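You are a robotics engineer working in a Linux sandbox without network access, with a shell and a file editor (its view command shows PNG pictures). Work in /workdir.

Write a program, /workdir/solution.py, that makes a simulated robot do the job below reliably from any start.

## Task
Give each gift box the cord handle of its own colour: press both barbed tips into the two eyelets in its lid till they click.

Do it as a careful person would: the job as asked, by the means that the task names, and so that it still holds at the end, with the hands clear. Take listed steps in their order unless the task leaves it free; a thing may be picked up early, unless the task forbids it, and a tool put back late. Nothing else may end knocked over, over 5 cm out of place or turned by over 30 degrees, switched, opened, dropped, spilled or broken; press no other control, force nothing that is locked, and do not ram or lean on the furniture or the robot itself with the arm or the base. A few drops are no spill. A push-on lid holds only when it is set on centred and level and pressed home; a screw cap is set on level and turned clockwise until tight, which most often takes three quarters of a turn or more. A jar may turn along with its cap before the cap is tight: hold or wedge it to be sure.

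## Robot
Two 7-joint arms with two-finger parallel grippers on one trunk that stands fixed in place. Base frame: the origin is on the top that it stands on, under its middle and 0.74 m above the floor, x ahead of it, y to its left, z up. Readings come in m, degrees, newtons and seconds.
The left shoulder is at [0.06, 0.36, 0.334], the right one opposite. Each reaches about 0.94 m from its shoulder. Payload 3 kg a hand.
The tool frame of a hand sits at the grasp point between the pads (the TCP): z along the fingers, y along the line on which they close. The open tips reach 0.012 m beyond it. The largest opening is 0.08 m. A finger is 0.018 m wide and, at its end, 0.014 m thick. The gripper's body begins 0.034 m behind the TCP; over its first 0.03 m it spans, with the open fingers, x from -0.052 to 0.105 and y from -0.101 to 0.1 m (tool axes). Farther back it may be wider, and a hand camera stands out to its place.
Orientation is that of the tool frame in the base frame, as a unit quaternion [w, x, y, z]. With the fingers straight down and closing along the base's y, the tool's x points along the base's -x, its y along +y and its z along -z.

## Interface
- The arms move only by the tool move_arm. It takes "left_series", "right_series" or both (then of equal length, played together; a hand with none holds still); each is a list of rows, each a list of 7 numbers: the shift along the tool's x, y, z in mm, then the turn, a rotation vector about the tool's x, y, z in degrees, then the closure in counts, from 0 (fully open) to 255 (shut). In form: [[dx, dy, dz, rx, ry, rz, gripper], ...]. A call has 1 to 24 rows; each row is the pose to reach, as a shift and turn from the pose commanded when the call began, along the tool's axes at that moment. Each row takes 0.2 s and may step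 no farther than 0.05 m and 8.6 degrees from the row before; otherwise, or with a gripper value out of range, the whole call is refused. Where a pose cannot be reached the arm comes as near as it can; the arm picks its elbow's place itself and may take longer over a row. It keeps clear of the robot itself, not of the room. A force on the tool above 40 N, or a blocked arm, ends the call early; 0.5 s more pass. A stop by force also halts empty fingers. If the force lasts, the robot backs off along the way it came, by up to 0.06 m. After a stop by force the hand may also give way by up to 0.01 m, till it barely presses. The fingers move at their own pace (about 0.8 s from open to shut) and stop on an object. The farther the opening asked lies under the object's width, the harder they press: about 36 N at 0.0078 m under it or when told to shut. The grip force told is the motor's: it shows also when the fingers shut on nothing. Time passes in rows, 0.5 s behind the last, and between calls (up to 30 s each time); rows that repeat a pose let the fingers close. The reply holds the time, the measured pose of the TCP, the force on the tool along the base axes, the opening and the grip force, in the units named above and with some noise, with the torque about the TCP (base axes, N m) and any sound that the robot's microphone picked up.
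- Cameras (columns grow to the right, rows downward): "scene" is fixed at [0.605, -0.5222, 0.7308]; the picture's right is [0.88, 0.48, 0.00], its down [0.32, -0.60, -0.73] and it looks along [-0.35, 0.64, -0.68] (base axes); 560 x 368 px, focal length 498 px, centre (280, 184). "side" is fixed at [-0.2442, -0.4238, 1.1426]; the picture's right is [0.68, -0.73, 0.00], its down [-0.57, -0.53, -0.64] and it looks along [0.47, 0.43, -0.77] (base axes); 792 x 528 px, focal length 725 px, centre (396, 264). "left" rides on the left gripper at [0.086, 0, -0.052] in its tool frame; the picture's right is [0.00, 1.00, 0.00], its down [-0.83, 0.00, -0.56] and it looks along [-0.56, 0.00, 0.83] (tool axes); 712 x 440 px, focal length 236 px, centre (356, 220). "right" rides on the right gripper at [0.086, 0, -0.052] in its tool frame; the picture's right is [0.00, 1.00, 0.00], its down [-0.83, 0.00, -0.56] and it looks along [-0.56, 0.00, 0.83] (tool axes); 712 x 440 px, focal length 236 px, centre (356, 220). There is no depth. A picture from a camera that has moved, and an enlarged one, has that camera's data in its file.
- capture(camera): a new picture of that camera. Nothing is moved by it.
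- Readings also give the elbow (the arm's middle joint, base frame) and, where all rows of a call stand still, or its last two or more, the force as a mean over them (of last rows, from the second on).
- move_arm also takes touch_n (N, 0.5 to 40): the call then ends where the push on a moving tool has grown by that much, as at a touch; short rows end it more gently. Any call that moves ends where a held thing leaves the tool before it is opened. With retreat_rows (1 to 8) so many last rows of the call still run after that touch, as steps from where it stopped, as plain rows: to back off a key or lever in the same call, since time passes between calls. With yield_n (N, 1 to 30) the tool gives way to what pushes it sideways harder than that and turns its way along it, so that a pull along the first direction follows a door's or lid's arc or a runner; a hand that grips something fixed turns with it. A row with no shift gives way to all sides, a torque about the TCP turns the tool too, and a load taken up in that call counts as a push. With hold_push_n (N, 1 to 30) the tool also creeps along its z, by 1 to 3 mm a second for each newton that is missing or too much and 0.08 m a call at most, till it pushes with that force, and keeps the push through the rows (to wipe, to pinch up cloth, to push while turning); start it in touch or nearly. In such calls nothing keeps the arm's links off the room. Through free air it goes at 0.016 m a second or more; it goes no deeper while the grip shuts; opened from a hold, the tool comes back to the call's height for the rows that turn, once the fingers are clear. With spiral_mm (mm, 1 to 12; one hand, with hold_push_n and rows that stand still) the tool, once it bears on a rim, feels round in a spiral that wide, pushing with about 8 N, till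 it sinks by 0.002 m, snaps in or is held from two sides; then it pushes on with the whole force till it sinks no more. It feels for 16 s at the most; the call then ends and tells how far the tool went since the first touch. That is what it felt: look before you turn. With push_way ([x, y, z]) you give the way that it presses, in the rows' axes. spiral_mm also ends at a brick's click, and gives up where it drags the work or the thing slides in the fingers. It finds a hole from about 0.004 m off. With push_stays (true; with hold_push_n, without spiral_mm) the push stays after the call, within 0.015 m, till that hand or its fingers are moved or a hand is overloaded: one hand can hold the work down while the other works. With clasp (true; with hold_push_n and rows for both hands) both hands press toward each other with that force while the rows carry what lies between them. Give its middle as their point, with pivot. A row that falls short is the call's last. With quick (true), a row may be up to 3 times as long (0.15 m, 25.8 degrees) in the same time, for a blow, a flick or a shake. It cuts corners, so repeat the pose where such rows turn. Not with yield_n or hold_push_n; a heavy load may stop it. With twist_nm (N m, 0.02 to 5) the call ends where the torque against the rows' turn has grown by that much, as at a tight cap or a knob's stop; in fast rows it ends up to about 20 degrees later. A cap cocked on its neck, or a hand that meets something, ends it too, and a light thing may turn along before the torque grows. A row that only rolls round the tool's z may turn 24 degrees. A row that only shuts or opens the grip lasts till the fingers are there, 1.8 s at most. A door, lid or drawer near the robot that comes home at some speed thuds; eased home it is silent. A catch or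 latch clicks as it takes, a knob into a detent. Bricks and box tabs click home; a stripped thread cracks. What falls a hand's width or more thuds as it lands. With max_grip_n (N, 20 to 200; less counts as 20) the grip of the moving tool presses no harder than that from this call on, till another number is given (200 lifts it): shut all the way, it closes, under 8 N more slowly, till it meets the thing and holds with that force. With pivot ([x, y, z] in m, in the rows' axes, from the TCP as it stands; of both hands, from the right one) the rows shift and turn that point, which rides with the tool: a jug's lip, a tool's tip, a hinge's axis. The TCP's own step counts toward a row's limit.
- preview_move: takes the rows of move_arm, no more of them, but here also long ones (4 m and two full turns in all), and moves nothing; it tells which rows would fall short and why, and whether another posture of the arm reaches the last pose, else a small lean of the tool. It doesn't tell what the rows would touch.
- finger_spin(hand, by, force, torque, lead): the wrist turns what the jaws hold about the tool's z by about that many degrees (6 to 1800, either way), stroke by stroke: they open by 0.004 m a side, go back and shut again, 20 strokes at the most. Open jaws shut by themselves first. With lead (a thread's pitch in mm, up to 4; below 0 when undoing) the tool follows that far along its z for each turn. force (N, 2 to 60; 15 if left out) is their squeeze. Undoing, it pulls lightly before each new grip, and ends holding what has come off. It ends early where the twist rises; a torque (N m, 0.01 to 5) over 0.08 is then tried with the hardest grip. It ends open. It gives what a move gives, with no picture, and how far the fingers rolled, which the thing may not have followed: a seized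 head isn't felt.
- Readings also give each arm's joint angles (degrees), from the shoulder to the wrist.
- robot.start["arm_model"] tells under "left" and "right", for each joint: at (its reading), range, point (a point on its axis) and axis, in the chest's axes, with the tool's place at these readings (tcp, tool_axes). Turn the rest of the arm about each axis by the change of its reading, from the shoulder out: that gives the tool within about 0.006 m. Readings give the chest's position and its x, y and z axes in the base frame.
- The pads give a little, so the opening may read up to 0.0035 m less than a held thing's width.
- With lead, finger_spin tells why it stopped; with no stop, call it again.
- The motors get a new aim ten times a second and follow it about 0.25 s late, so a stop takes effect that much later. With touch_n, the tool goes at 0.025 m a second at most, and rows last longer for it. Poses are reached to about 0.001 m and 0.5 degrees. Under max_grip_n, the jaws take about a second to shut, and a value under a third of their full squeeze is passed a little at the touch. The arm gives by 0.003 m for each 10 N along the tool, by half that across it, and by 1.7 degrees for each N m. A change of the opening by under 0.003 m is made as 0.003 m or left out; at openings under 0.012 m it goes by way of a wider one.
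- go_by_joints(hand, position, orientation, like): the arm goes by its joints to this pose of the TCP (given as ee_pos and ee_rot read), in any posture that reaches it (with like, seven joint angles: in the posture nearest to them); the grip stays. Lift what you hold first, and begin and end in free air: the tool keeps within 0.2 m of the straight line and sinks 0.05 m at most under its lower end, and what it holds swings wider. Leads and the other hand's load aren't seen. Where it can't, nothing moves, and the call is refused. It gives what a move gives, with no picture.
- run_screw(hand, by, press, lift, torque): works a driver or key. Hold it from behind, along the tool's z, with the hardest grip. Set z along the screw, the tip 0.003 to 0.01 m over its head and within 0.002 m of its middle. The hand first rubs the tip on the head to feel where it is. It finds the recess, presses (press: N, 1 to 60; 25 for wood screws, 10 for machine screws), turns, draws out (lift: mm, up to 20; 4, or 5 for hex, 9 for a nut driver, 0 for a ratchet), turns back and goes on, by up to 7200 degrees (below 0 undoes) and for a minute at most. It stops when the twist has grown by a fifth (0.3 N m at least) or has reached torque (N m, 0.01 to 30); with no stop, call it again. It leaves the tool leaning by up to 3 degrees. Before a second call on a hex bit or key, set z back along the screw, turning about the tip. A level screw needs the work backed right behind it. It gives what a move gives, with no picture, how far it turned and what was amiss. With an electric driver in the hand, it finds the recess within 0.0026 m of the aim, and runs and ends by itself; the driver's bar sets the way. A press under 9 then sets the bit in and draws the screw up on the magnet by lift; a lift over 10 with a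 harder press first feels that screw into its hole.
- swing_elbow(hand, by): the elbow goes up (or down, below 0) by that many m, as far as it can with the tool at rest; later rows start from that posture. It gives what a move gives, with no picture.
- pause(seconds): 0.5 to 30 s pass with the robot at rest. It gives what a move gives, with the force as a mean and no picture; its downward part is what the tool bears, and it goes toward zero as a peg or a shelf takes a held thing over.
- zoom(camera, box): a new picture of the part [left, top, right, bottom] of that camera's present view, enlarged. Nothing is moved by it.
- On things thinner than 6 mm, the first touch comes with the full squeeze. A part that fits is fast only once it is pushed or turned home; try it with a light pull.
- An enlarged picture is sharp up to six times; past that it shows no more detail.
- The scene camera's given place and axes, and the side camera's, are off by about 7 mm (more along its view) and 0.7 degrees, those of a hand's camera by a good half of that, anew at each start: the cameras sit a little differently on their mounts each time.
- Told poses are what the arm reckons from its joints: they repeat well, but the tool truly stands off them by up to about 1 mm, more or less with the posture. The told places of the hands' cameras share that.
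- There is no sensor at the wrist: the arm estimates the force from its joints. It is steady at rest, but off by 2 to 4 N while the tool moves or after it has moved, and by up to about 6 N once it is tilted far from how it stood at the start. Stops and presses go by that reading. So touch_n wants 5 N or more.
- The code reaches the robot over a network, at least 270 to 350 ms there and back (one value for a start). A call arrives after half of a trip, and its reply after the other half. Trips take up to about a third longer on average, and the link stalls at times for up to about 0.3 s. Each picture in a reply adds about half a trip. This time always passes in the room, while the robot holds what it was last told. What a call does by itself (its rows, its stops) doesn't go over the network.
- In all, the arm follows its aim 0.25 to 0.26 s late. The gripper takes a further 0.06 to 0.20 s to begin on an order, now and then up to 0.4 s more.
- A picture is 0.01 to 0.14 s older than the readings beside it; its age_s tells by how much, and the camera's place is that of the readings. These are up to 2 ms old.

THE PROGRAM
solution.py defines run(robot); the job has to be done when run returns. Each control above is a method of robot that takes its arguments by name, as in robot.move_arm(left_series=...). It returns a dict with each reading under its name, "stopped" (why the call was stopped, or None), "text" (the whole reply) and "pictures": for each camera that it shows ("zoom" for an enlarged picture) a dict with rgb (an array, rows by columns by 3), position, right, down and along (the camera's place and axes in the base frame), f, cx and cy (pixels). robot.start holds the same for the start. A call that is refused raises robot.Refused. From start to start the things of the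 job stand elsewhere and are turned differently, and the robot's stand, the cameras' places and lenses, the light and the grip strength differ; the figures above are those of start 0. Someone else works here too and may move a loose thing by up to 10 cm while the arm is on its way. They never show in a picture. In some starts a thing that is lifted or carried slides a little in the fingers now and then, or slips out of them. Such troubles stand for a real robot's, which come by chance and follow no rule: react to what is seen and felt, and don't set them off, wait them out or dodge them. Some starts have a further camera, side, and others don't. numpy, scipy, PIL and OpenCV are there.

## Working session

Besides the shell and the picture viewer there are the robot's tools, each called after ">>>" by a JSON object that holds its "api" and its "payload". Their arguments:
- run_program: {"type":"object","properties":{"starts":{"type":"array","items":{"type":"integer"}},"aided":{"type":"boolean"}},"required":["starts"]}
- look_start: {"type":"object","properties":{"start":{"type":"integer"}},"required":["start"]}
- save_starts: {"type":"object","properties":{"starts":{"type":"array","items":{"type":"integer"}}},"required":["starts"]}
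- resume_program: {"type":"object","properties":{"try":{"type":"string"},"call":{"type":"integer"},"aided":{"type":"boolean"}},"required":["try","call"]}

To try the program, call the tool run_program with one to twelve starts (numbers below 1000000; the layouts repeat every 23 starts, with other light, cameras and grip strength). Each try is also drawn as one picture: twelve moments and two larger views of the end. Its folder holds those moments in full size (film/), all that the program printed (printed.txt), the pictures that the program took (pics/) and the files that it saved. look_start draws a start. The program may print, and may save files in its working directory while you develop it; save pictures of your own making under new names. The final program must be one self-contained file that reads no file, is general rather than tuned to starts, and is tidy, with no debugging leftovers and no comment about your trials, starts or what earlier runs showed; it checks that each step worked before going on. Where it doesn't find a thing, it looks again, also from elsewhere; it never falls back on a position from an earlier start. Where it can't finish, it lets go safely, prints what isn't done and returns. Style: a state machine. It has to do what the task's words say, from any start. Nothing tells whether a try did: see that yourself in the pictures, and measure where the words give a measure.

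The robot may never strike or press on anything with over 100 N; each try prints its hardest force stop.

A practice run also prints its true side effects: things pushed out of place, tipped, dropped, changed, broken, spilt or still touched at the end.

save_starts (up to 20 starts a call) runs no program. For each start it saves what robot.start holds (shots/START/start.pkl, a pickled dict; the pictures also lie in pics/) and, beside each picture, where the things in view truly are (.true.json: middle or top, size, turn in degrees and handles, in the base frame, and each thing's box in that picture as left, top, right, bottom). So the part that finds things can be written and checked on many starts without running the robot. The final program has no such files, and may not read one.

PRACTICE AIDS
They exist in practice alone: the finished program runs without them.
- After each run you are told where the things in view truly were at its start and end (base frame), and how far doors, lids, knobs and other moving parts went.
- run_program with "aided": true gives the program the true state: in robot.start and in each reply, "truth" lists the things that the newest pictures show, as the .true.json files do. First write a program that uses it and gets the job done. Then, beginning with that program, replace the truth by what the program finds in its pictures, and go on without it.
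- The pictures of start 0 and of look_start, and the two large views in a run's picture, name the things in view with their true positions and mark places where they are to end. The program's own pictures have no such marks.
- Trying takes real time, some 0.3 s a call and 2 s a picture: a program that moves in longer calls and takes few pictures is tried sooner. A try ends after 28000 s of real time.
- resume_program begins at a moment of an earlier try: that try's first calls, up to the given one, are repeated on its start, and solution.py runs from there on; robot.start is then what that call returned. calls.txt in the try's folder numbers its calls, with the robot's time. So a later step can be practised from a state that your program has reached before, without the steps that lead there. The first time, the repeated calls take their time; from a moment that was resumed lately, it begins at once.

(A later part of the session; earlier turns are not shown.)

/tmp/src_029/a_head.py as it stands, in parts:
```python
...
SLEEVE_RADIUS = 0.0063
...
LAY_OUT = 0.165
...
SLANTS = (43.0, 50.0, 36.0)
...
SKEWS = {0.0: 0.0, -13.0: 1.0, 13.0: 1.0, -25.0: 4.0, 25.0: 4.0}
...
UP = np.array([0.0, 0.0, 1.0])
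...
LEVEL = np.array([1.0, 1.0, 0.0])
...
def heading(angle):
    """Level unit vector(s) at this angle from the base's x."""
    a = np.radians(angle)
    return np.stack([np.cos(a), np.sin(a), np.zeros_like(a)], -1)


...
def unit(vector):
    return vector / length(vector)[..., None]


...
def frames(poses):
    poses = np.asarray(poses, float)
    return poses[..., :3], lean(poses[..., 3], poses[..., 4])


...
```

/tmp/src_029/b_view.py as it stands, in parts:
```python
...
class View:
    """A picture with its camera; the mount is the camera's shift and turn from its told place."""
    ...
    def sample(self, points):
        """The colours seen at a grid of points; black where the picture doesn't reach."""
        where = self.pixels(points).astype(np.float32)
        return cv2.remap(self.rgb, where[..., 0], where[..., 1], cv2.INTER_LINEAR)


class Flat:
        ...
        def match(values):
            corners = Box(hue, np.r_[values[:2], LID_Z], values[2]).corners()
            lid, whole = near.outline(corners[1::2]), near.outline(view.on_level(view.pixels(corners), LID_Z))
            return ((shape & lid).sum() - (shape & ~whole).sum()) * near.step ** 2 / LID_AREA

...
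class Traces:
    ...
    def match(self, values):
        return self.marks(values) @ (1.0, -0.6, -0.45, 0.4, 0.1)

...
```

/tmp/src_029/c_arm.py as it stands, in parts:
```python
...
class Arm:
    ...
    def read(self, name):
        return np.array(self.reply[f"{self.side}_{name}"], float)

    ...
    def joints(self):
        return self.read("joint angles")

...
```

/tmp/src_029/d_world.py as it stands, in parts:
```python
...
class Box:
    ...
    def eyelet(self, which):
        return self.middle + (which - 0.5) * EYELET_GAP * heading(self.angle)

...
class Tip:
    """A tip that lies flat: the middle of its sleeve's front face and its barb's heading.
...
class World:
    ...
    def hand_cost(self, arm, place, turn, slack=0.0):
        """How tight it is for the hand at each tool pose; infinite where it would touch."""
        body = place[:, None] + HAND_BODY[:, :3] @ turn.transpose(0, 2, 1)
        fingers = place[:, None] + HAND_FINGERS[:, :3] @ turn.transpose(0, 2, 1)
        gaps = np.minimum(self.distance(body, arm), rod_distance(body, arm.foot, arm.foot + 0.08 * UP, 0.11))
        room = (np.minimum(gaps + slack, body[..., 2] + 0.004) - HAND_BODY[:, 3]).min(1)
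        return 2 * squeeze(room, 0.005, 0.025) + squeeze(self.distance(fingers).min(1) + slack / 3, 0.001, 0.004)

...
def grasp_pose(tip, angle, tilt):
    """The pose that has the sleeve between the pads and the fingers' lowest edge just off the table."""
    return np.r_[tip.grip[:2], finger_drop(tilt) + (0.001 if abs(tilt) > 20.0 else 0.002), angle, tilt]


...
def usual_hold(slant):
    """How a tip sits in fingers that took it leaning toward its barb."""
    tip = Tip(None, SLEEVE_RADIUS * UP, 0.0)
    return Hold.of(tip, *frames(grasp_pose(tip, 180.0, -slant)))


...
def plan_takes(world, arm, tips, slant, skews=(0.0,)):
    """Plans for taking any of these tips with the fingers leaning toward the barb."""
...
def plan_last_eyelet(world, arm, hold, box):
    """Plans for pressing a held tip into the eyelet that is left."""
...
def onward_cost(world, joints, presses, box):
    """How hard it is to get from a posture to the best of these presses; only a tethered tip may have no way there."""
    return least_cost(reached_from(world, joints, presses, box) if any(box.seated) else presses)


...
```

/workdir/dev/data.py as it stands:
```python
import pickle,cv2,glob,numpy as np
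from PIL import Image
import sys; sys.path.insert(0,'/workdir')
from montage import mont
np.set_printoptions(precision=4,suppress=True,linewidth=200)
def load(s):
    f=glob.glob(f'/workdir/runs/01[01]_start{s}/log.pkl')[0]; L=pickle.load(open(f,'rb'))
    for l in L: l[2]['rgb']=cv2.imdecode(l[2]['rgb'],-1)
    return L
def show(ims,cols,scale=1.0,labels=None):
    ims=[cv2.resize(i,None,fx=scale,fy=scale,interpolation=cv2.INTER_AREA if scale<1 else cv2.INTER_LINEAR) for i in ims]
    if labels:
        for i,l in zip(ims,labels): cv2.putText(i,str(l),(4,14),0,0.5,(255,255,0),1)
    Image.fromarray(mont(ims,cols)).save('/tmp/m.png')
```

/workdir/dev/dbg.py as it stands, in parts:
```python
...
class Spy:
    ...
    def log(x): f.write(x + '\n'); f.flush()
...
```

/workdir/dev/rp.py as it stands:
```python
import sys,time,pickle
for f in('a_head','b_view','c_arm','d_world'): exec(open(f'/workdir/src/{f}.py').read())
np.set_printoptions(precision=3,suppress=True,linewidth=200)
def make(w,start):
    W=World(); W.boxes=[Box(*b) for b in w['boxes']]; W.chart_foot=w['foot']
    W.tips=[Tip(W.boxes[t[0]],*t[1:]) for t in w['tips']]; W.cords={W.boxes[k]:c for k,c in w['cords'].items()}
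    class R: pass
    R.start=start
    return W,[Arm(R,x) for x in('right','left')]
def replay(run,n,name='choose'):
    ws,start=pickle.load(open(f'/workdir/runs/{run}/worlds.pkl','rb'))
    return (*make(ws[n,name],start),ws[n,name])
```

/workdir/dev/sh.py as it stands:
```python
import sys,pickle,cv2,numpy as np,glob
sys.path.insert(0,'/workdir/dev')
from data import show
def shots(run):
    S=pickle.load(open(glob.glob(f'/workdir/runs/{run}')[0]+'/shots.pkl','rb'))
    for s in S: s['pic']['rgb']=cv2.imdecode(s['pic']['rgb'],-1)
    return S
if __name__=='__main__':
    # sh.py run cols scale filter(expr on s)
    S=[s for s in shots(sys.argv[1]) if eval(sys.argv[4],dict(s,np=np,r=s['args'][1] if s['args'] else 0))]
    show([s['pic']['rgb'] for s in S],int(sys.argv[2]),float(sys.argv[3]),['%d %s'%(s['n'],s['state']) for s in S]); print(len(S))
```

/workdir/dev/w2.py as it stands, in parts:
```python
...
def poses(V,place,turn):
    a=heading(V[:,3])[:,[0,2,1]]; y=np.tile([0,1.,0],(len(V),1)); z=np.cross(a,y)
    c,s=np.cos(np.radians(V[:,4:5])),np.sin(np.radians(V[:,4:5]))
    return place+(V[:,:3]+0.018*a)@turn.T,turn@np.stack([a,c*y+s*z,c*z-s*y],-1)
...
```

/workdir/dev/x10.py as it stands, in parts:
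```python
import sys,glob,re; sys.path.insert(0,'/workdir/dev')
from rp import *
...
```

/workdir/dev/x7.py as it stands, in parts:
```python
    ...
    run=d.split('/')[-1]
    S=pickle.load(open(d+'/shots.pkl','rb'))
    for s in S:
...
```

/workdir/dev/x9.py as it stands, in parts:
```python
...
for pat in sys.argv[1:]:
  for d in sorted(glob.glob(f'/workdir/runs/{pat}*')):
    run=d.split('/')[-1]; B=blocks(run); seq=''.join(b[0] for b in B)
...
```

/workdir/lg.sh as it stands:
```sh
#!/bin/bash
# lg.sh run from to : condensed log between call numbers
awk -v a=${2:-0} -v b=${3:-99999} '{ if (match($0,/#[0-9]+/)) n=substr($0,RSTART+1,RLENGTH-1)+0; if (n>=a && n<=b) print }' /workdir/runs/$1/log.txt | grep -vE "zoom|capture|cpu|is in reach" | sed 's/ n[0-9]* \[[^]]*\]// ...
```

```bash
cd /workdir; python dev/sh.py 029_start142 3 0.6 "204<=n<=222 or n==319"; grep -B3 -A1 "other arm" runs/027_start119/log.txt runs/029_start165/log.txt | cut -c1-260
```

```text
5
runs/027_start119/log.txt-  cpu 13.1
runs/027_start119/log.txt-approach @216.7 #116
runs/027_start119/log.txt-    #117 234.7 go_by_joints l like [ 83.   2.  -1. 122. -56.  67. -65.] -> [ 0.2704 -0.1595  0.34  ] F [-1.9  1.1 -0.8] w 0.0277 q [ 79.   2.   2. 122. -56.  67. -64.]
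runs/027_start119/log.txt:    #118 234.7 preview_move l left hand would fall short: row 1, 2, 3 (row 1: the arm would meet the other arm; short by 0.107 m and 0.0 degrees; another posture of the arm reaches the last pose)
runs/027_start119/log.txt-  cpu 0.1
--
runs/029_start165/log.txt-  cpu 7.0
runs/029_start165/log.txt-approach @460.5 #245
runs/029_start165/log.txt-    #246 472.2 go_by_joints l like [ 83.   1.  -2. 123. -57.  66. -65.] -> [ 0.27   -0.1586  0.3397] F [ 3.5 -0.6 -2.4] w 0.0281 q [ 59.   2.  23. 122. -57.  66. -65.]
runs/029_start165/log.txt:    #247 472.2 preview_move l left hand would fall short: row 1, 2, 3 (row 1: the arm would meet the other arm; short by 0.076 m and 0.0 degrees; another posture of the arm reaches the last pose)
runs/029_start165/log.txt-  cpu 0.1
```

View /tmp/m.png

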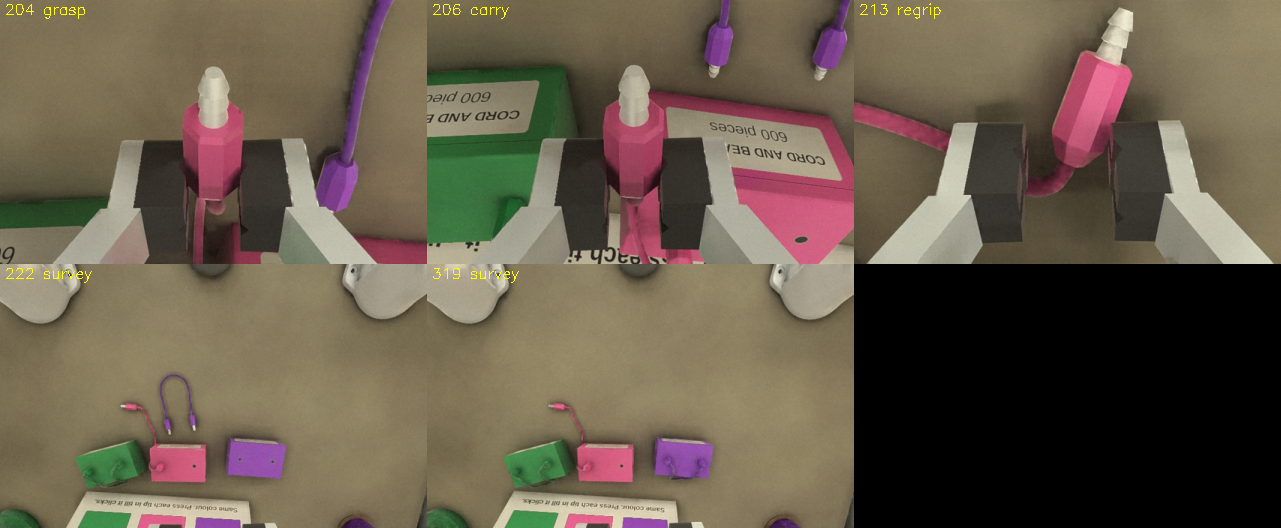

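```bash
cd /workdir; cat > /tmp/t.py <<'E'
import sys; sys.path.insert(0,'/workdir/dev')
from rp import *
W,arms,w=replay('029_start142',193)
box=W.boxes[1]; tip=[t for t in W.tips if t.box is box][0]
print(W.chart_foot,[ (a.chain.low,a.chain.high) for a in arms][1])
for arm in arms:
  for slant in SLANTS+(30.,):
    T=plan_takes(W,arm,[tip],slant,SKEWS); P=plan_last_eyelet(W,arm,usual_hold(slant),box)
    print(arm.side,slant,'hand',[float(W.hand_cost(arm,*frames([grasp_pose(tip,tip.angle+180+s,-slant)]))[0].round(1)) for s in SKEWS],'takes',[(round(t.cost,1),int(t.poses[-1,3])) for t in T[:3]],'press',[(round(t.cost,1),int(t.poses[-1,3])) for t in P[:6]])
    for t in T[:2]: print('    onward',onward_cost(W,t.joints[0],P,box),t.joints[0].round(),[p.joints[0].round() for p in P[:2]])
# where are direct takes possible
for arm in arms:
  print(arm.side)
  for turn in (0,30,-30,60,-60,100,-100):
    tips=[Tip(box,(box.anchor+(LAY_OUT-abs(turn)/4000)*heading(o))*LEVEL+SLEEVE_RADIUS*UP,o+turn) for o in range(130,241,10)]
    c={t:99 for t in tips}
    for s in SLANTS:
        for p in plan_takes(W,arm,tips,s): c[p.about]=min(c[p.about],p.cost)
    print('%5d'%turn,' '.join('%4.1f'%v if v<99 else '   -' for v in c.values()))
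E
python /tmp/t.py
```

```text
0.4878931632941472 (array([-164.,  -99., -164.,    6., -164.,  -33., -209.]), array([164.,  99., 164., 174., 164., 179., 119.]))
right 43.0 hand [inf, inf, inf, inf, inf] takes [] press [(np.float64(0.4), 10), (np.float64(2.4), 50), (np.float64(2.4), 50), (np.float64(2.6), 10), (np.float64(2.6), 20), (np.float64(4.2), 30)]
right 50.0 hand [inf, inf, inf, inf, inf] takes [] press [(np.float64(0.3), 10), (np.float64(1.0), 50), (np.float64(1.0), 50), (np.float64(1.0), 50), (np.float64(1.3), 60), (np.float64(1.4), 60)]
right 36.0 hand [1.3, inf, inf, inf, inf] takes [(np.float64(1.5), 13)] press [(np.float64(0.3), 10), (np.float64(1.3), 20), (np.float64(1.5), 0), (np.float64(2.1), 10)]
    onward 13.615126725622062 [ 33.   1.   1. 149.  13.  65.  11.] [array([ 129.,   34.,  -82.,  141., -136.,    8., -175.]), array([  87.,    3.,  -44.,  148., -139.,   27., -202.])]
right 30.0 hand [0.7, 1.8, inf, 1.9, inf] takes [(np.float64(1.4), 13), (np.float64(3.6), 0), (np.float64(6.8), -11)] press [(np.float64(0.9), 20), (np.float64(1.0), 10), (np.float64(2.4), 0)]
    onward 12.916595088261118 [ 34.  -3.   1. 153.  12.  59.  12.] [array([  68.,    2.,  -24.,  150., -142.,   35., -199.]), array([ 121.,   10.,  -73.,  149., -126.,   33., -199.])]
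    onward 14.846045782369718 [ 31.  -4.   1. 155.  18.  57.  18.] [array([  68.,    2.,  -24.,  150., -142.,   35., -199.]), array([ 121.,   10.,  -73.,  149., -126.,   33., -199.])]
left 43.0 hand [inf, inf, inf, inf, inf] takes [] press [(np.float64(0.3), -20), (np.float64(1.1), -30), (np.float64(2.5), -40)]
left 50.0 hand [inf, inf, inf, inf, inf] takes [] press [(np.float64(0.3), -20), (np.float64(1.1), -40), (np.float64(1.1), -10), (np.float64(1.5), -50), (np.float64(1.6), -50), (np.float64(1.6), -40)]
left 36.0 hand [1.3, inf, inf, inf, inf] takes [(np.float64(1.5), 13), (np.float64(1.5), 13), (np.float64(1.5), 13)] press [(np.float64(0.3), -20), (np.float64(0.3), -20), (np.float64(0.7), -30), (np.float64(1.0), -10), (np.float64(2.1), -10), (np.float64(2.2), -20)]
    onward 20.871755179724083 [ 55.  27.   2. 112.  38.  61.  46.] [array([ 120.,   32.,  -70.,  131., -141.,    8., -175.]), array([ 112.,   22.,  -63.,  135., -131.,   15., -194.])]
    onward 20.60838184395073 [ 64.  27.  -8. 112.  43.  63.  43.] [array([ 120.,   32.,  -70.,  131., -141.,    8., -175.]), array([ 112.,   22.,  -63.,  135., -131.,   15., -194.])]
left 30.0 hand [0.7, 1.8, inf, 1.9, inf] takes [(np.float64(1.4), 13), (np.float64(1.4), 13), (np.float64(1.4), 13)] press [(np.float64(0.9), -20), (np.float64(1.0), -20), (np.float64(1.5), -30), (np.float64(1.7), -10)]
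    onward 19.91241342652344 [ 57.  25.   2. 114.  34.  56.  49.] [array([ 109.,   18.,  -57.,  138., -132.,   26., -194.]), array([ 120.,   28.,  -68.,  136., -136.,   19., -182.])]
    onward 19.44517515051769 [ 75.  26. -18. 113.  43.  60.  44.] [array([ 109.,   18.,  -57.,  138., -132.,   26., -194.]), array([ 120.,   28.,  -68.,  136., -136.,   19., -182.])]
right
    0    -    -    -  1.4  0.7  0.5  0.9  2.2    -    -    -    -
   30    -    -    -    -  1.3  1.4    -    -    -    -    -    -
  -30    -    -    -    -    -    -  2.1    -    -    -    -    -
   60    -    -    -    -    -    -    -    -    -    -    -    -
  -60    -    -    -    -    -    -    -    -    -    -    -    -
  100    -    -    -    -    -  1.3  0.4  0.3  0.6  1.1    -  0.9
 -100  0.2  0.7  6.3    -  1.3    -    -    -    -    -    -    -
left
    0    -    -    -  1.4  0.7  0.5  0.9  2.2    -    -    -    -
   30    -    -    -    -  1.3  1.4    -    -    -    -    -    -
  -30    -    -    -    -    -    -  2.0    -    -    -    -    -
   60    -    -    -    -    -    -    -    -    -    -    -    -
  -60    -    -    -    -    -    -    -    -    -    -    -    -
  100    -    -    -    -    -  1.5  0.9  0.4  0.3  0.2  0.2  0.3
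 -100  0.2  0.2  0.3  0.3  0.7    -    -    -    -    -    -    -
```

```bash
cd /workdir; cat > dev/x13.py <<'E'
import sys,glob,re,pickle,numpy as np
wrap=lambda a:(a+180)%360-180
nums=lambda s:np.array([float(x) for x in re.findall(r'-?\d+\.?\d*(?:e-?\d+)?',s)])
ax=lambda s:np.array([np.cos(np.radians(s)),0,np.sin(np.radians(s))])
out=[]
for d in sorted(glob.glob('/workdir/runs/0*')):
    if int(d.split('/')[-1][:3])<int(sys.argv[1]): continue
    try: ws,_=pickle.load(open(d+'/worlds.pkl','rb'))
    except Exception: continue
    L=open(d+'/log.txt').read().split('\n')
    st=[(i,l.split()[0],int(l.split('#')[1])) for i,l in enumerate(L) if re.match(r'^[a-z_]+ @',l)]
    for k,(i,name,n) in enumerate(st):
        if name!='lay_down' or (n,name) not in ws or st[k+1][1]!='regrip': continue
        if '028_start142' in d and n>200: continue
        w=ws[n,name]; b=w['boxes'][w['box']]
        pl=[x for x in L[i:st[k+1][0]] if x.startswith('  plan')]
        if not pl or not any(b[3]): continue
        last=nums(re.findall(r'last \[([^\]]*)\]',pl[0])[0])
        a=b[1]+(b[3].index(True)-.5)*.072*np.array([np.cos(np.radians(b[2])),np.sin(np.radians(b[2])),0])
        v=last[:2]-a[:2]; o=np.degrees(np.arctan2(v[1],v[0])); turn=wrap(last[3]+180-o)
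        if not int(sys.argv[2])<=abs(turn)<=int(sys.argv[3]): continue
        R=L[st[k+1][0]:st[k+2][0]]; tip=[x for x in R if x.startswith('    tip')]
        F=[nums(x.split(' F ')[1].split(']')[0])[2] for x in R if 'move_arm' in x]
        H=[x for x in L[st[k+2][0]:st[k+3][0]] if x.startswith('    hold') and 'None' not in x]
        h=np.r_[nums(H[0].split('->')[1]),0] if H else None
        print(d[-12:],n,'out %4.0f turn %4.0f r %.3f tilt %3.0f'%(o,turn,np.hypot(*v),last[4]),'was %3.0f'%w['hold'][1],'Fz',F,tip[0].split('->')[1] if tip else '','| stick %.1f yaw %.0f'%(h[:3]@ax(h[3]),h[4]) if H else 'LOST')
E
python dev/x13.py 24 50 120
```

```text
024_start100 181 out  157 turn -107 r 0.144 tilt -43 was  14 Fz [np.float64(2.1), np.float64(-0.1), np.float64(-1.1)]  along 0.5 side -3.2 turn 25 s1.29 | stick 32.0 yaw 0
/024_start73 212 out -157 turn  107 r 0.144 tilt -36 was  36 Fz [np.float64(0.7), np.float64(0.8), np.float64(0.2)]  along -2.6 side 3.4 turn -12 s1.25 | stick 30.8 yaw 0
/024_start77 84 out  138 turn -108 r 0.145 tilt -36 was  14 Fz [np.float64(1.5), np.float64(0.6), np.float64(1.1)]  along -1.2 side -2.9 turn 12 s1.25 | stick 30.7 yaw 0
/024_start77 195 out  158 turn -108 r 0.145 tilt -43 was  14 Fz [np.float64(2.2), np.float64(2.5), np.float64(1.1)]  along 1.9 side -2.3 turn 29 s1.27 | stick 33.0 yaw 0
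/024_start93 207 out -127 turn  107 r 0.144 tilt -50 was  34 Fz [np.float64(-0.8), np.float64(-1.5), np.float64(-1.1)]  along 1.6 side 0.2 turn -17 s1.29 | stick 32.5 yaw 0
027_start119 187 out -157 turn  107 r 0.144 tilt -50 was   0 Fz [np.float64(0.8), np.float64(0.7), np.float64(-0.9)]  along -0.7 side 0.7 turn -22 s1.27 | stick 33.3 yaw 2
027_start123 85 out  137 turn -107 r 0.144 tilt -36 was  -0 Fz [np.float64(-0.3), np.float64(0.7), np.float64(0.4)]  along -3.1 side -1.9 turn 19 s1.22 | stick 35.2 yaw 1
027_start123 106 out  137 turn -107 r 0.144 tilt -36 was  34 Fz [np.float64(0.4), np.float64(-0.1), np.float64(1.4)]  along -2.5 side 1.7 turn 7 s1.16 | stick 30.4 yaw 0
027_start124 261 out  167 turn -107 r 0.144 tilt -50 was   0 Fz [np.float64(0.2), np.float64(2.0), np.float64(2.3)]  along 3.3 side -1.8 turn 30 s1.29 | stick 38.7 yaw -1
027_start124 276 out  177 turn -107 r 0.145 tilt -50 was  50 Fz [np.float64(2.3), np.float64(1.3), np.float64(7.0)]  along 3.8 side -2.1 turn 24 s1.29 | stick 35.1 yaw 2
028_start138 308 out -137 turn  107 r 0.145 tilt -50 was  25 Fz [np.float64(-0.3), np.float64(0.3), np.float64(-0.3)]  along -0.8 side 3.2 turn -12 s1.25 | stick 33.0 yaw 1
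028_start142 178 out -157 turn  107 r 0.144 tilt -36 was  -0 Fz [np.float64(-0.4), np.float64(-0.7), np.float64(-1.0)]  not found | stick 35.9 yaw 3
028_start142 191 out -157 turn  107 r 0.144 tilt -36 was  35 Fz [np.float64(-0.2), np.float64(-0.5), np.float64(-1.3)]  along 2.9 side 5.9 turn -28 s1.30 | stick 37.4 yaw 10
028_start144 247 out  163 turn  107 r 0.144 tilt -50 was   0 Fz [np.float64(-0.2), np.float64(1.7), np.float64(3.4)]  along -0.7 side 2.9 turn -17 s1.25 | stick 32.2 yaw 1
028_start144 275 out  117 turn -107 r 0.144 tilt -43 was  48 Fz [np.float64(-0.9), np.float64(-0.6), np.float64(-0.5)]  along 1.7 side -0.2 turn 26 s1.22 | stick 35.4 yaw 2
028_start144 291 out  137 turn -107 r 0.145 tilt -43 was  42 Fz [np.float64(-0.3), np.float64(-1.3), np.float64(-0.8)]  along 1.0 side 3.4 turn 2 s1.26 | stick 30.6 yaw -0
028_start146 87 out -147 turn  107 r 0.144 tilt -36 was -24 Fz [np.float64(0.0), np.float64(1.5), np.float64(2.5)]  along -3.6 side -0.0 turn -7 s1.23 | stick 32.3 yaw -2
028_start147 260 out  168 turn -108 r 0.144 tilt -50 was  -0 Fz [np.float64(0.8), np.float64(-1.3), np.float64(1.1)]  along -0.4 side -1.6 turn 11 s1.22 | stick 31.1 yaw 0
029_start142 206 out -157 turn  107 r 0.145 tilt -36 was   0 Fz [np.float64(2.4), np.float64(3.3), np.float64(8.6)]  along 5.6 side -1.3 turn -22 s1.31 LOST
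029_start165 317 out -157 turn  107 r 0.145 tilt -43 was  14 Fz [np.float64(0.5), np.float64(-0.4), np.float64(0.0)]  along 1.5 side 2.4 turn -8 s1.27 | stick 32.0 yaw -1
029_start169 88 out  137 turn -107 r 0.145 tilt -36 was  -0 Fz [np.float64(1.4), np.float64(2.0), np.float64(2.0)]  along -1.1 side -2.3 turn 9 s1.29 | stick 28.8 yaw 1
```

```bash
cd /workdir; ./lg.sh 029_start163 262 301 200 | grep -v "boxes\|plan"; python dev/sh.py 029_start163 3 0.6 "n>=268"
```

```text
 #262 464.6 move_arm r -> [0.4071 0.3657 0.051 ] F [-2.6 0. 1.4] w 0.0112 q [55. 69. 6. 55. 37. 54. 80.]
 hold [19.4434 0. 25.6528] 36.0 -> [19.6274 0.5652 25.8788] 36.0 y1.8
carry @464.6 #263
 #264 466.8 move_arm r -> [0.4068 0.366 0.1289] F [-1.6 -0.7 -1.4] w 0.0112 q [55. 60. 6. 60. 36. 57. 83.]
 hold [19.6274 0.5652 25.8788] 36.0 -> [19.3558 0.8073 25.554 ] 36.0 y1.3
 #266 470.6 go_by_joints r -> [0.433 0.2659 0.1702] F [-2.3 -1.3 0.1] w 0.0112 q [ 25. 50. 47. 86. -46. 57. 91.]
 #267 473.7 go_by_joints r -> [0.4583 0.1652 0.1714] F [-1.9 0.7 0.4] w 0.0112 q [ -13. 63. 75. 123. -135. 61. 103.]
locate_eyelet @473.7 #268
 hold [19.3558 0.8073 25.554 ] 36.0 -> [19.4427 0.8245 25.6616] 36.0 y1.4
 #272 478.7 move_arm r -> [0.487 0.163 0.1694] F [-3. 1.1 1.8] w 0.0112 q [ -14. 64. 73. 119. -135. 57. 101.]
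 #273 480.1 move_arm r -> [0.4871 0.1639 0.1144] F [-2.7 0.7 1.4] w 0.0112 q [ -10. 68. 68. 117. -142. 58. 104.]
 #274 481.2 move_arm r -> [0.4579 0.1655 0.1191] F [-1.1 -1.1 1. ] w 0.0112 q [ -10. 66. 69. 121. -141. 61. 107.]
 eyelet [0.4649 0.1713 0.0605] felt 0.0605
line_up @481.2 #274
 hold [19.4427 0.8245 25.6616] 36.0 -> [19.8011 0.4795 26.0951] 36.0 y0.0
 eyelet [0.4649 0.1712 0.0605] felt 0.0605
aim @481.2 #276
 #277 483.7 move_arm r -> [0.4553 0.1658 0.0965] F [-1.2 0.8 -0.1] w 0.0112 q [ -8. 68. 67. 120. -143. 61. 108.]
 hold [19.8011 0.4795 26.0951] 36.0 -> [19.8532 -0.5405 26.1574] 36.0 y0.0
press @483.7 #278
 #279 487.5 move_arm r -> [0.456 0.1664 0.0915] F [-2.1 -1.3 4.1] w 0.0112 q [ -8. 68. 66. 120. -144. 61. 108.]
 #280 488.7 move_arm r -> [0.4561 0.1664 0.0902] F [-1.8 -1.2 6.2] w 0.0112 q [ -8. 68. 66. 120. -144. 61. 108.]
 #281 489.9 move_arm r -> [0.456 0.1664 0.0897] F [-1.2 -1.2 8.7] w 0.0112 q [ -8. 68. 66. 120. -145. 61. 109.]
 #282 491.0 move_arm r -> [0.4559 0.1664 0.0889] F [-1.7 -1.2 11.8] w 0.0112 q [ -8. 68. 66. 120. -145. 61. 109.]
 #283 492.2 move_arm r -> [0.4559 0.1663 0.0858] F [-2.8 0.7 10.5] w 0.0112 q [ -8. 69. 66. 120. -145. 61. 109.]
 #284 493.4 move_arm r -> [0.4558 0.1664 0.0842] F [-3.9 -1.6 14.7] w 0.0112 q [ -8. 70. 66. 120. -146. 62. 109.]
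 #285 494.6 move_arm r -> [0.4558 0.1662 0.0814] F [-3.3 1.2 15.2] w 0.0112 q [ -8. 70. 66. 120. -146. 61. 109.]
 #286 495.8 move_arm r -> [0.4559 0.1662 0.0812] F [-3.5 0.2 21.1] w 0.0112 q [ -8. 70. 65. 120. -146. 62. 109.]
 #287 497.0 move_arm r -> [0.4559 0.1659 0.0815] F [-2.6 1.5 4.6] w 0.0112 q [ -8. 70. 66. 119. -146. 61. 109.]
 eyelet [0.4649 0.1712 0.0605] felt 0.0605
reseat @497.0 #287
 #288 498.6 move_arm r -> [0.4561 0.166 0.0806] F [-2.2 0.7 1.7] w 0.0182 q [ -8. 70. 65. 119. -146. 61. 109.]
 hold [19.8532 -0.5405 26.1574] 36.0 -> [19.1906 0.2487 25.3663] 36.0 y-0.5
 #290 502.2 move_arm r -> [0.4558 0.1671 0.0847] F [-2.4 -0.8 0.9] w 0.0182 q [ -8. 69. 66. 120. -145. 61. 108.]
 #291 503.8 move_arm r -> [0.456 0.167 0.0845] F [-0.9 -1.5 0.2] w 0.0112 q [ -8. 69. 66. 120. -145. 62. 109.]
 eyelet [0.4645 0.1719 0.0605] felt 0.0605
press @503.8 #291
 #292 505.0 move_arm r -> [0.4558 0.167 0.0843] F [-1.8 -4.9 14.8] w 0.0112 q [ -8. 69. 66. 120. -146. 62. 109.]
 #293 506.2 move_arm r -> [0.4563 0.1671 0.0838] F [-0.5 -4.6 19.5] w 0.0112 q [ -8. 69. 66. 120. -146. 62. 109.]
 #294 507.4 move_arm r -> [0.4563 0.1672 0.0836] F [ 0.5 -4.8 22.8] w 0.0112 q [ -8. 69. 66. 120. -146. 62. 109.] <heard: snap>
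 #295 508.6 move_arm r -> [0.4572 0.1678 0.0826] F [ 0.5 -4. 26.7] w 0.0112 q [ -7. 70. 65. 119. -146. 62. 110.]
 #296 509.8 move_arm r -> [0.4563 0.167 0.0834] F [-0.5 -0.9 6.2] w 0.0112 q [ -8. 69. 66. 119. -146. 62. 109.]
 eyelet [0.4645 0.1719 0.0605] felt 0.0605
let_go @509.8 #296
 #297 512.0 move_arm r -> [0.4562 0.167 0.0836] F [-2.8 0.6 1.8] w 0.0280 q [ -8. 69. 66. 119. -146. 62. 109.]
 #298 514.0 move_arm r -> [0.4139 0.1428 0.1417] F [-1.5 1. 0.4] w 0.0280 q [ -14. 62. 73. 131. -138. 65. 110.]
 #299 515.2 move_arm r -> [0.4136 0.1425 0.2004] F [-2.2 -1.4 1.1] w 0.0280 q [ -19. 59. 81. 132. -131. 64. 106.]
survey @515.2 #299
 tips -76 [0.349 0.344 0.006] 137 s1.25 c0
finish @515.2 #299
 #300 518.1 go_by_joints r -> [ 0.5861 -0.2505 0.5494] F [-2.3 -2.9 -0.6] w 0.0280 q [-13. -6. 44. 109. -65. 92. 52.]
 #301 520.6 go_by_joints r -> [ 0.2993 -0.3598 0.6855] F [-1. -1.1 -0.9] w 0.0280 q [ 0. -40. -0. 100. 0. 120. -0.]
7
```

View /tmp/m.png

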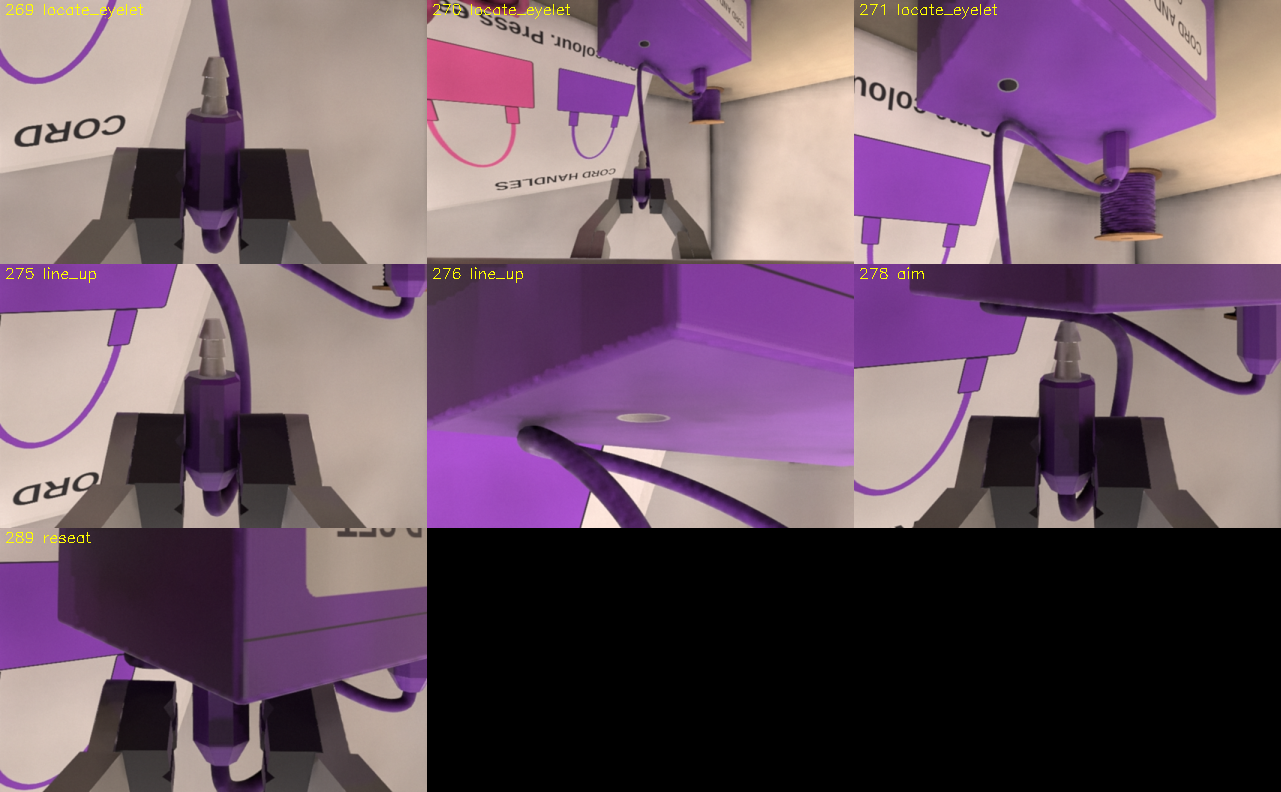

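```bash
cd /workdir; ls runs/029_start163/film | tail -3; python - <<'E'
from PIL import Image
import glob
ims=[]
for r,box in(('029_start163',None),('029_start169',None)):
    im=Image.open(f'/workdir/runs/{r}/film.png'); print(im.size); ims.append(im.crop((0,600,1280,1000)))
m=Image.new('RGB',(1280,800)); [m.paste(i,(0,400*k)) for k,i in enumerate(ims)]; m.save('/tmp/m.png')
E
./lg.sh 029_start169 335 389 200 | grep -v "boxes\|plan" | grep -A22 "^locate" | head -60
```

```text
09_364s.png
10_430s.png
11_521s.png
(1280, 1000)
(1280, 1000)
locate_eyelet @684.2 #365
 hold [15.54 0.8433 27.542 ] 43.1 -> [14.4928 0.1026 27.8231] 42.6 y1.8
 #369 689.8 move_arm r -> [0.3977 0.2738 0.1684] F [-3.3 -1.2 1.3] w 0.0112 q [ 8. 57. 64. 107. -120. 48. 97.]
 #370 691.3 move_arm r -> [0.3985 0.2731 0.1134] F [-3.4 -2.6 1.1] w 0.0112 q [ 11. 62. 60. 105. -126. 49. 100.]
 #371 692.8 move_arm r -> [0.3481 0.2789 0.1185] F [-1.9 -2.3 0.4] w 0.0112 q [ 13. 60. 62. 109. -125. 53. 104.]
 eyelet [0.3565 0.2857 0.0605] felt 0.0605
line_up @692.8 #371
 hold [14.4928 0.1026 27.8231] 42.6 -> [14.7867 -0.2673 28.1935] 42.6 y1.8
 eyelet [0.3565 0.2857 0.0605] felt 0.0605
aim @692.8 #373
 #374 695.6 move_arm r -> [0.3485 0.279 0.095 ] F [-3.1 -1.6 1.4] w 0.0112 q [ 15. 62. 60. 108. -128. 52. 106.]
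 hold [14.7867 -0.2673 28.1935] 42.6 -> [14.5633 -0.0676 27.9172] 42.6 y1.4
press @695.6 #375
 #376 697.8 move_arm r -> [0.3485 0.2787 0.0888] F [-3.9 -3.4 3.3] w 0.0112 q [ 15. 63. 60. 108. -129. 53. 106.]
 #377 699.0 move_arm r -> [0.348 0.2786 0.0875] F [-3.1 -2. 3.4] w 0.0112 q [ 15. 63. 60. 108. -129. 53. 106.]
 #378 700.3 move_arm r -> [0.348 0.2785 0.0869] F [-3. -2.3 5. ] w 0.0112 q [ 15. 63. 60. 108. -129. 53. 106.]
 #379 701.6 move_arm r -> [0.3481 0.2788 0.086 ] F [-3.4 -2.8 7. ] w 0.0112 q [ 15. 63. 60. 108. -130. 53. 106.]
 #380 703.0 move_arm r -> [0.348 0.2787 0.0832] F [-2.8 -2.9 9.2] w 0.0112 q [ 15. 64. 59. 108. -130. 53. 107.]
 #381 704.2 move_arm r -> [0.3481 0.2786 0.0826] F [-3. -3.1 12.8] w 0.0112 q [ 15. 64. 59. 108. -130. 53. 107.]
 #382 705.6 move_arm r -> [0.348 0.2789 0.0777] F [-3. -0.1 10.5] w 0.0112 q [ 16. 64. 59. 107. -131. 53. 107.] <heard: snap>
 #383 707.1 move_arm r -> [0.348 0.2789 0.0777] F [-3.3 -1.2 14.7] w 0.0112 q [ 16. 64. 59. 107. -131. 53. 107.]
 #384 708.4 move_arm r -> [0.3481 0.2789 0.0777] F [-2.8 2. 3.6] w 0.0112 q [ 16. 64. 59. 107. -130. 53. 107.]
 eyelet [0.3565 0.2857 0.0605] felt 0.0605
```

View /tmp/m.png

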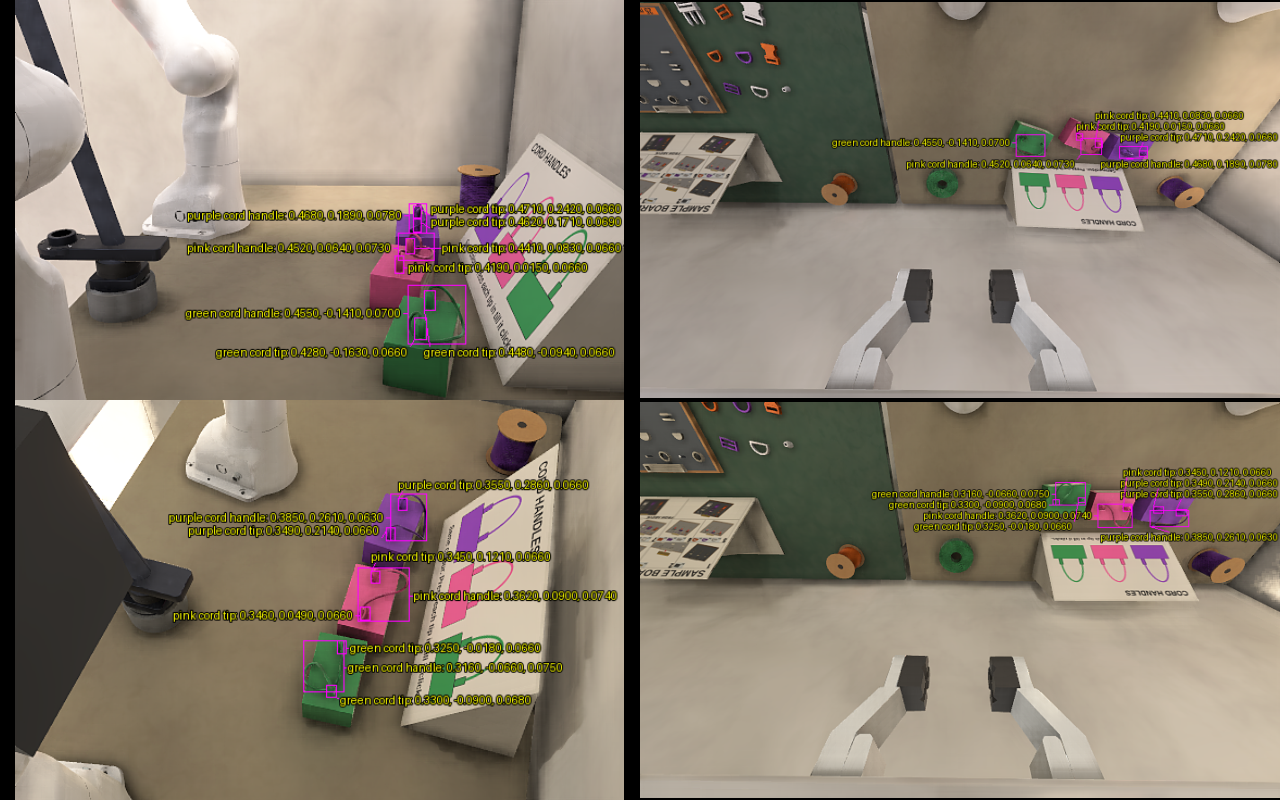

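```bash
cd /workdir; ./lg.sh 029_start169 100 125 200 | grep -v "boxes\|plan" | head -40;  python dev/sh.py 029_start169 3 0.6 "100<=n<=127"; python - <<'E'
from PIL import Image
a=Image.open('/workdir/runs/029_start163/film/11_521s.png'); print(a.size)
import glob
b=Image.open(sorted(glob.glob('/workdir/runs/029_start169/film/*'))[-1]); print(b.size)
w,h=a.size
a.crop((int(.56*w),int(.45*h),int(.76*w),int(.7*h))).resize((640,520),Image.BICUBIC).save('/tmp/a.png')
w,h=b.size
m=Image.new('RGB',(1280,520)); m.paste(Image.open('/tmp/a.png'),(0,0)); m.paste(b.crop((int(.42*w),int(.55*h),int(.62*w),int(.8*h))).resize((640,520),Image.BICUBIC),(640,0)); m.save('/tmp/a.png')
E
```

```text
 #100 207.3 move_arm l -> [0.2212 0.0775 0.0497] F [-1.7 0.4 0.3] w 0.0112 q [ 76. 12. -5. 157. -65. 39. -18.]
 hold [18.0363 -0. 25.8662] 36.2 -> [17.3454 -0.1704 25.0204] 36.2 y1.3
carry @207.3 #101
 #102 211.7 move_arm l -> [0.2211 0.0782 0.1298] F [-0.1 -0.2 1.7] w 0.0112 q [ 76. -6. -3. 162. -52. 47. -33.]
 hold [17.3454 -0.1704 25.0204] 36.2 -> [17.2521 0.5691 24.9054] 36.2 y1.3
 #104 220.2 go_by_joints l -> [ 0.3298 -0.0996 0.169 ] F [-0.6 2.4 1.6] w 0.0112 q [ 43. 44. 34. 89. -40. 108. -192.]
locate_eyelet @220.2 #105
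 hold [17.2521 0.5691 24.9054] 36.2 -> [16.9861 0.1553 24.5719] 36.2 y0.8
 #109 225.9 move_arm l -> [ 0.3586 -0.0971 0.1668] F [-0.7 0. 3.6] w 0.0112 q [ 42. 45. 33. 87. -42. 108. -195.]
 #110 227.4 move_arm l -> [ 0.3583 -0.097 0.1116] F [0.4 2.3 1.2] w 0.0112 q [ 43. 50. 32. 86. -44. 105. -193.]
 #111 228.8 move_arm l -> [ 0.3281 -0.099 0.1167] F [-0.8 2. 1.8] w 0.0112 q [ 44. 49. 33. 89. -42. 105. -190.]
 eyelet [ 0.3301 -0.0893 0.0605] felt 0.0605
line_up @228.8 #111
 hold [16.9861 0.1553 24.5719] 36.2 -> [17.1985 -0.0938 24.8413] 36.2 y0.5
 eyelet [ 0.3301 -0.0893 0.0605] felt 0.0605
aim @228.8 #113
 #114 233.5 move_arm l -> [ 0.3281 -0.0991 0.094 ] F [-0.8 1.1 2.2] w 0.0112 q [ 44. 51. 32. 89. -43. 103. -189.]
 hold [17.1985 -0.0938 24.8413] 36.2 -> [16.8547 0.1151 24.4094] 36.2 y0.9
press @233.5 #115
 #116 237.6 move_arm l -> [ 0.3288 -0.099 0.0879] F [-0.4 2.9 2.4] w 0.0112 q [ 44. 51. 32. 89. -43. 102. -189.]
 #117 238.9 move_arm l -> [ 0.3284 -0.0994 0.0866] F [-1.2 1.7 4.6] w 0.0112 q [ 44. 52. 32. 88. -43. 102. -189.]
 #118 240.1 move_arm l -> [ 0.3285 -0.0994 0.0855] F [-1. 1.9 5.3] w 0.0112 q [ 44. 52. 32. 88. -43. 102. -189.]
 #119 241.4 move_arm l -> [ 0.3285 -0.0996 0.0829] F [0.3 2.2 5.5] w 0.0112 q [ 44. 52. 32. 88. -43. 102. -189.]
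 #120 242.8 move_arm l -> [ 0.3286 -0.0995 0.0816] F [-3.1 3.5 10.7] w 0.0112 q [ 44. 52. 32. 88. -43. 102. -189.]
 #121 244.1 move_arm l -> [ 0.3283 -0.0997 0.0807] F [-0.4 2.5 16.1] w 0.0112 q [ 44. 52. 32. 88. -43. 102. -189.]
 #122 245.4 move_arm l -> [ 0.3285 -0.0997 0.0778] F [-4.2 0.6 16.6] w 0.0112 q [ 44. 53. 32. 88. -43. 102. -189.] <heard: snap>
 #123 246.7 move_arm l -> [ 0.3285 -0.0998 0.0773] F [-4.3 1.8 22.1] w 0.0112 q [ 44. 53. 32. 88. -43. 102. -189.]
 #124 247.9 move_arm l -> [ 0.3285 -0.0996 0.0774] F [-0.8 -2.7 5.5] w 0.0112 q [ 44. 53. 32. 88. -43. 102. -189.]
 eyelet [ 0.3301 -0.0893 0.0605] felt 0.0605
let_go @247.9 #124
 #125 250.0 move_arm l -> [ 0.3286 -0.0997 0.0775] F [ 1.5 -0.1 3.3] w 0.0282 q [ 44. 53. 32. 88. -43. 102. -189.]
8
(640, 400)
(640, 400)
```

View /tmp/m.png

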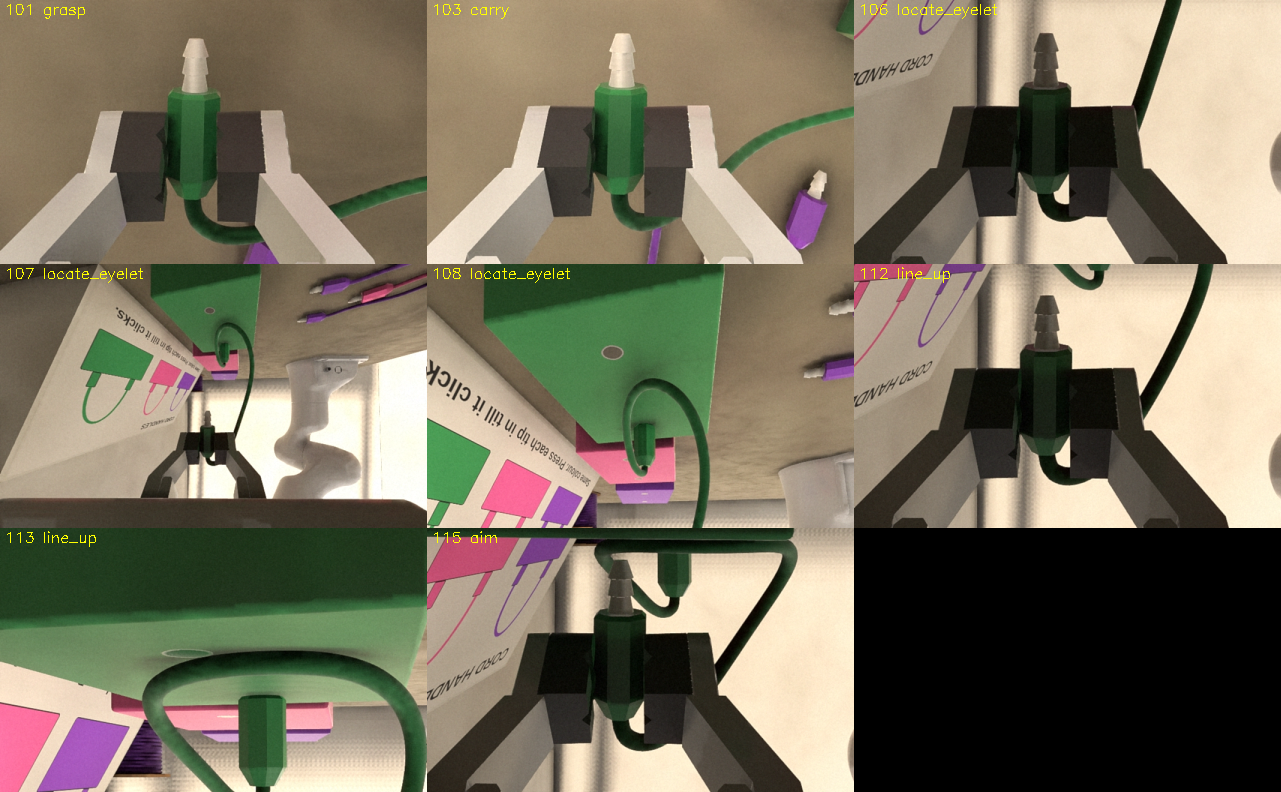

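View /tmp/a.png

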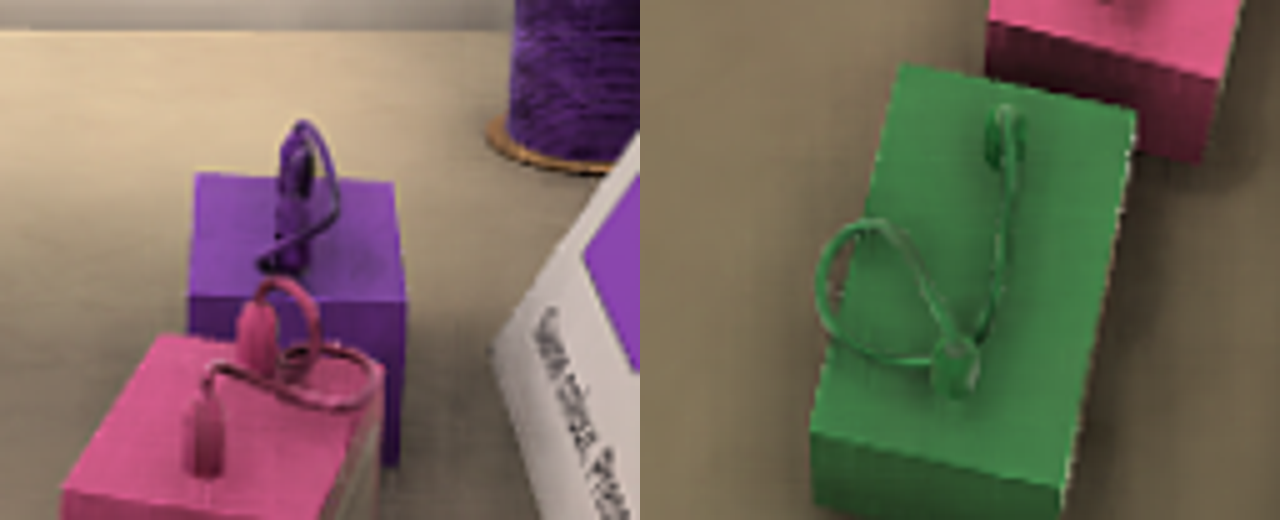

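```bash
cd /workdir; cat > dev/x14.py <<'E'
import sys,glob,re; sys.path.insert(0,'/workdir/dev')
from rp import *
# top views of the lid after each second press, turned so that the pressed eyelet is right and the far side up
nums=lambda s:np.array([float(x) for x in re.findall(r'-?\d+\.?\d*(?:e-?\d+)?',s)])
tiles=[]
for pat in sys.argv[1:]:
  for d in sorted(glob.glob(f'/workdir/runs/{pat}*')):
    try: shots=pickle.load(open(d+'/shots.pkl','rb'))
    except Exception: continue
    L=open(d+'/log.txt').read().split('\n')
    for i,s in enumerate(shots):
        if s['state']!='survey' or not i or shots[i-1]['state']=='survey': continue
        for b,old in zip(s['boxes'],shots[i-1]['boxes']):
            if all(b[3]) and not all(old[3]):
                which=old[3].index(False); box=Box(b[0],b[1],b[2]); e=box.eyelet(which)
                last=[x for x in shots[:i] if x['state']=='aim'][-1]; lu=[x for x in shots[:i] if x['state']=='line_up'][-1]
                P=[nums(l.split('->')[1].split(']')[0]) for l in L if 'move_arm' in l and lu['n']-6<int(l.split('#')[1].split()[0])<lu['n']]
                far=max([np.hypot(*(p-lu['place'])[:2]) for p in P[-2:]] or [0])
                u=unit(e-box.middle); v=np.cross(UP,u); v=v*np.sign(v[0])
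                p=dict(s['pic']); p['rgb']=cv2.imdecode(p['rgb'],1); V=View(p,s['mount'])
                g=np.stack(np.meshgrid(np.linspace(-.07,.08,200),np.linspace(.075,-.055,174)),-1)
                im=V.sample(box.middle+g[...,:1]*u+g[...,1:]*v).astype(np.float32); im=np.clip(im*200/np.percentile(im.max(-1),80),0,255).astype(np.uint8)
                h=-last['turn'][:,0]*LEVEL+last['turn'][:,2]*LEVEL; h=unit(h); c=np.array([(0.036+.07)/.15*200,.075/.13*174])
                cv2.circle(im,tuple(c.astype(int)),11,(0,255,255),1); cv2.line(im,tuple((c-14*np.array([h@u,-h@v])).astype(int)),tuple((c-45*np.array([h@u,-h@v])).astype(int)),(255,255,255),1)
                cv2.putText(im,'%s f%.0f s%.0f'%(d.split('start')[1],far*100,last['hold'][1]),(2,170),0,.45,(0,0,0),3);cv2.putText(im,'%s f%.0f s%.0f'%(d.split('start')[1],far*100,last['hold'][1]),(2,170),0,.45,(255,255,255),1); tiles.append(im)
cols=8; tiles+=[tiles[0]*0]*(-len(tiles)%cols)
cv2.imwrite('/tmp/m.png',np.vstack([np.hstack(tiles[k:k+cols]) for k in range(0,len(tiles),cols)])); print(len(tiles))
E
python dev/x14.py 028 029
```

```text
48
```

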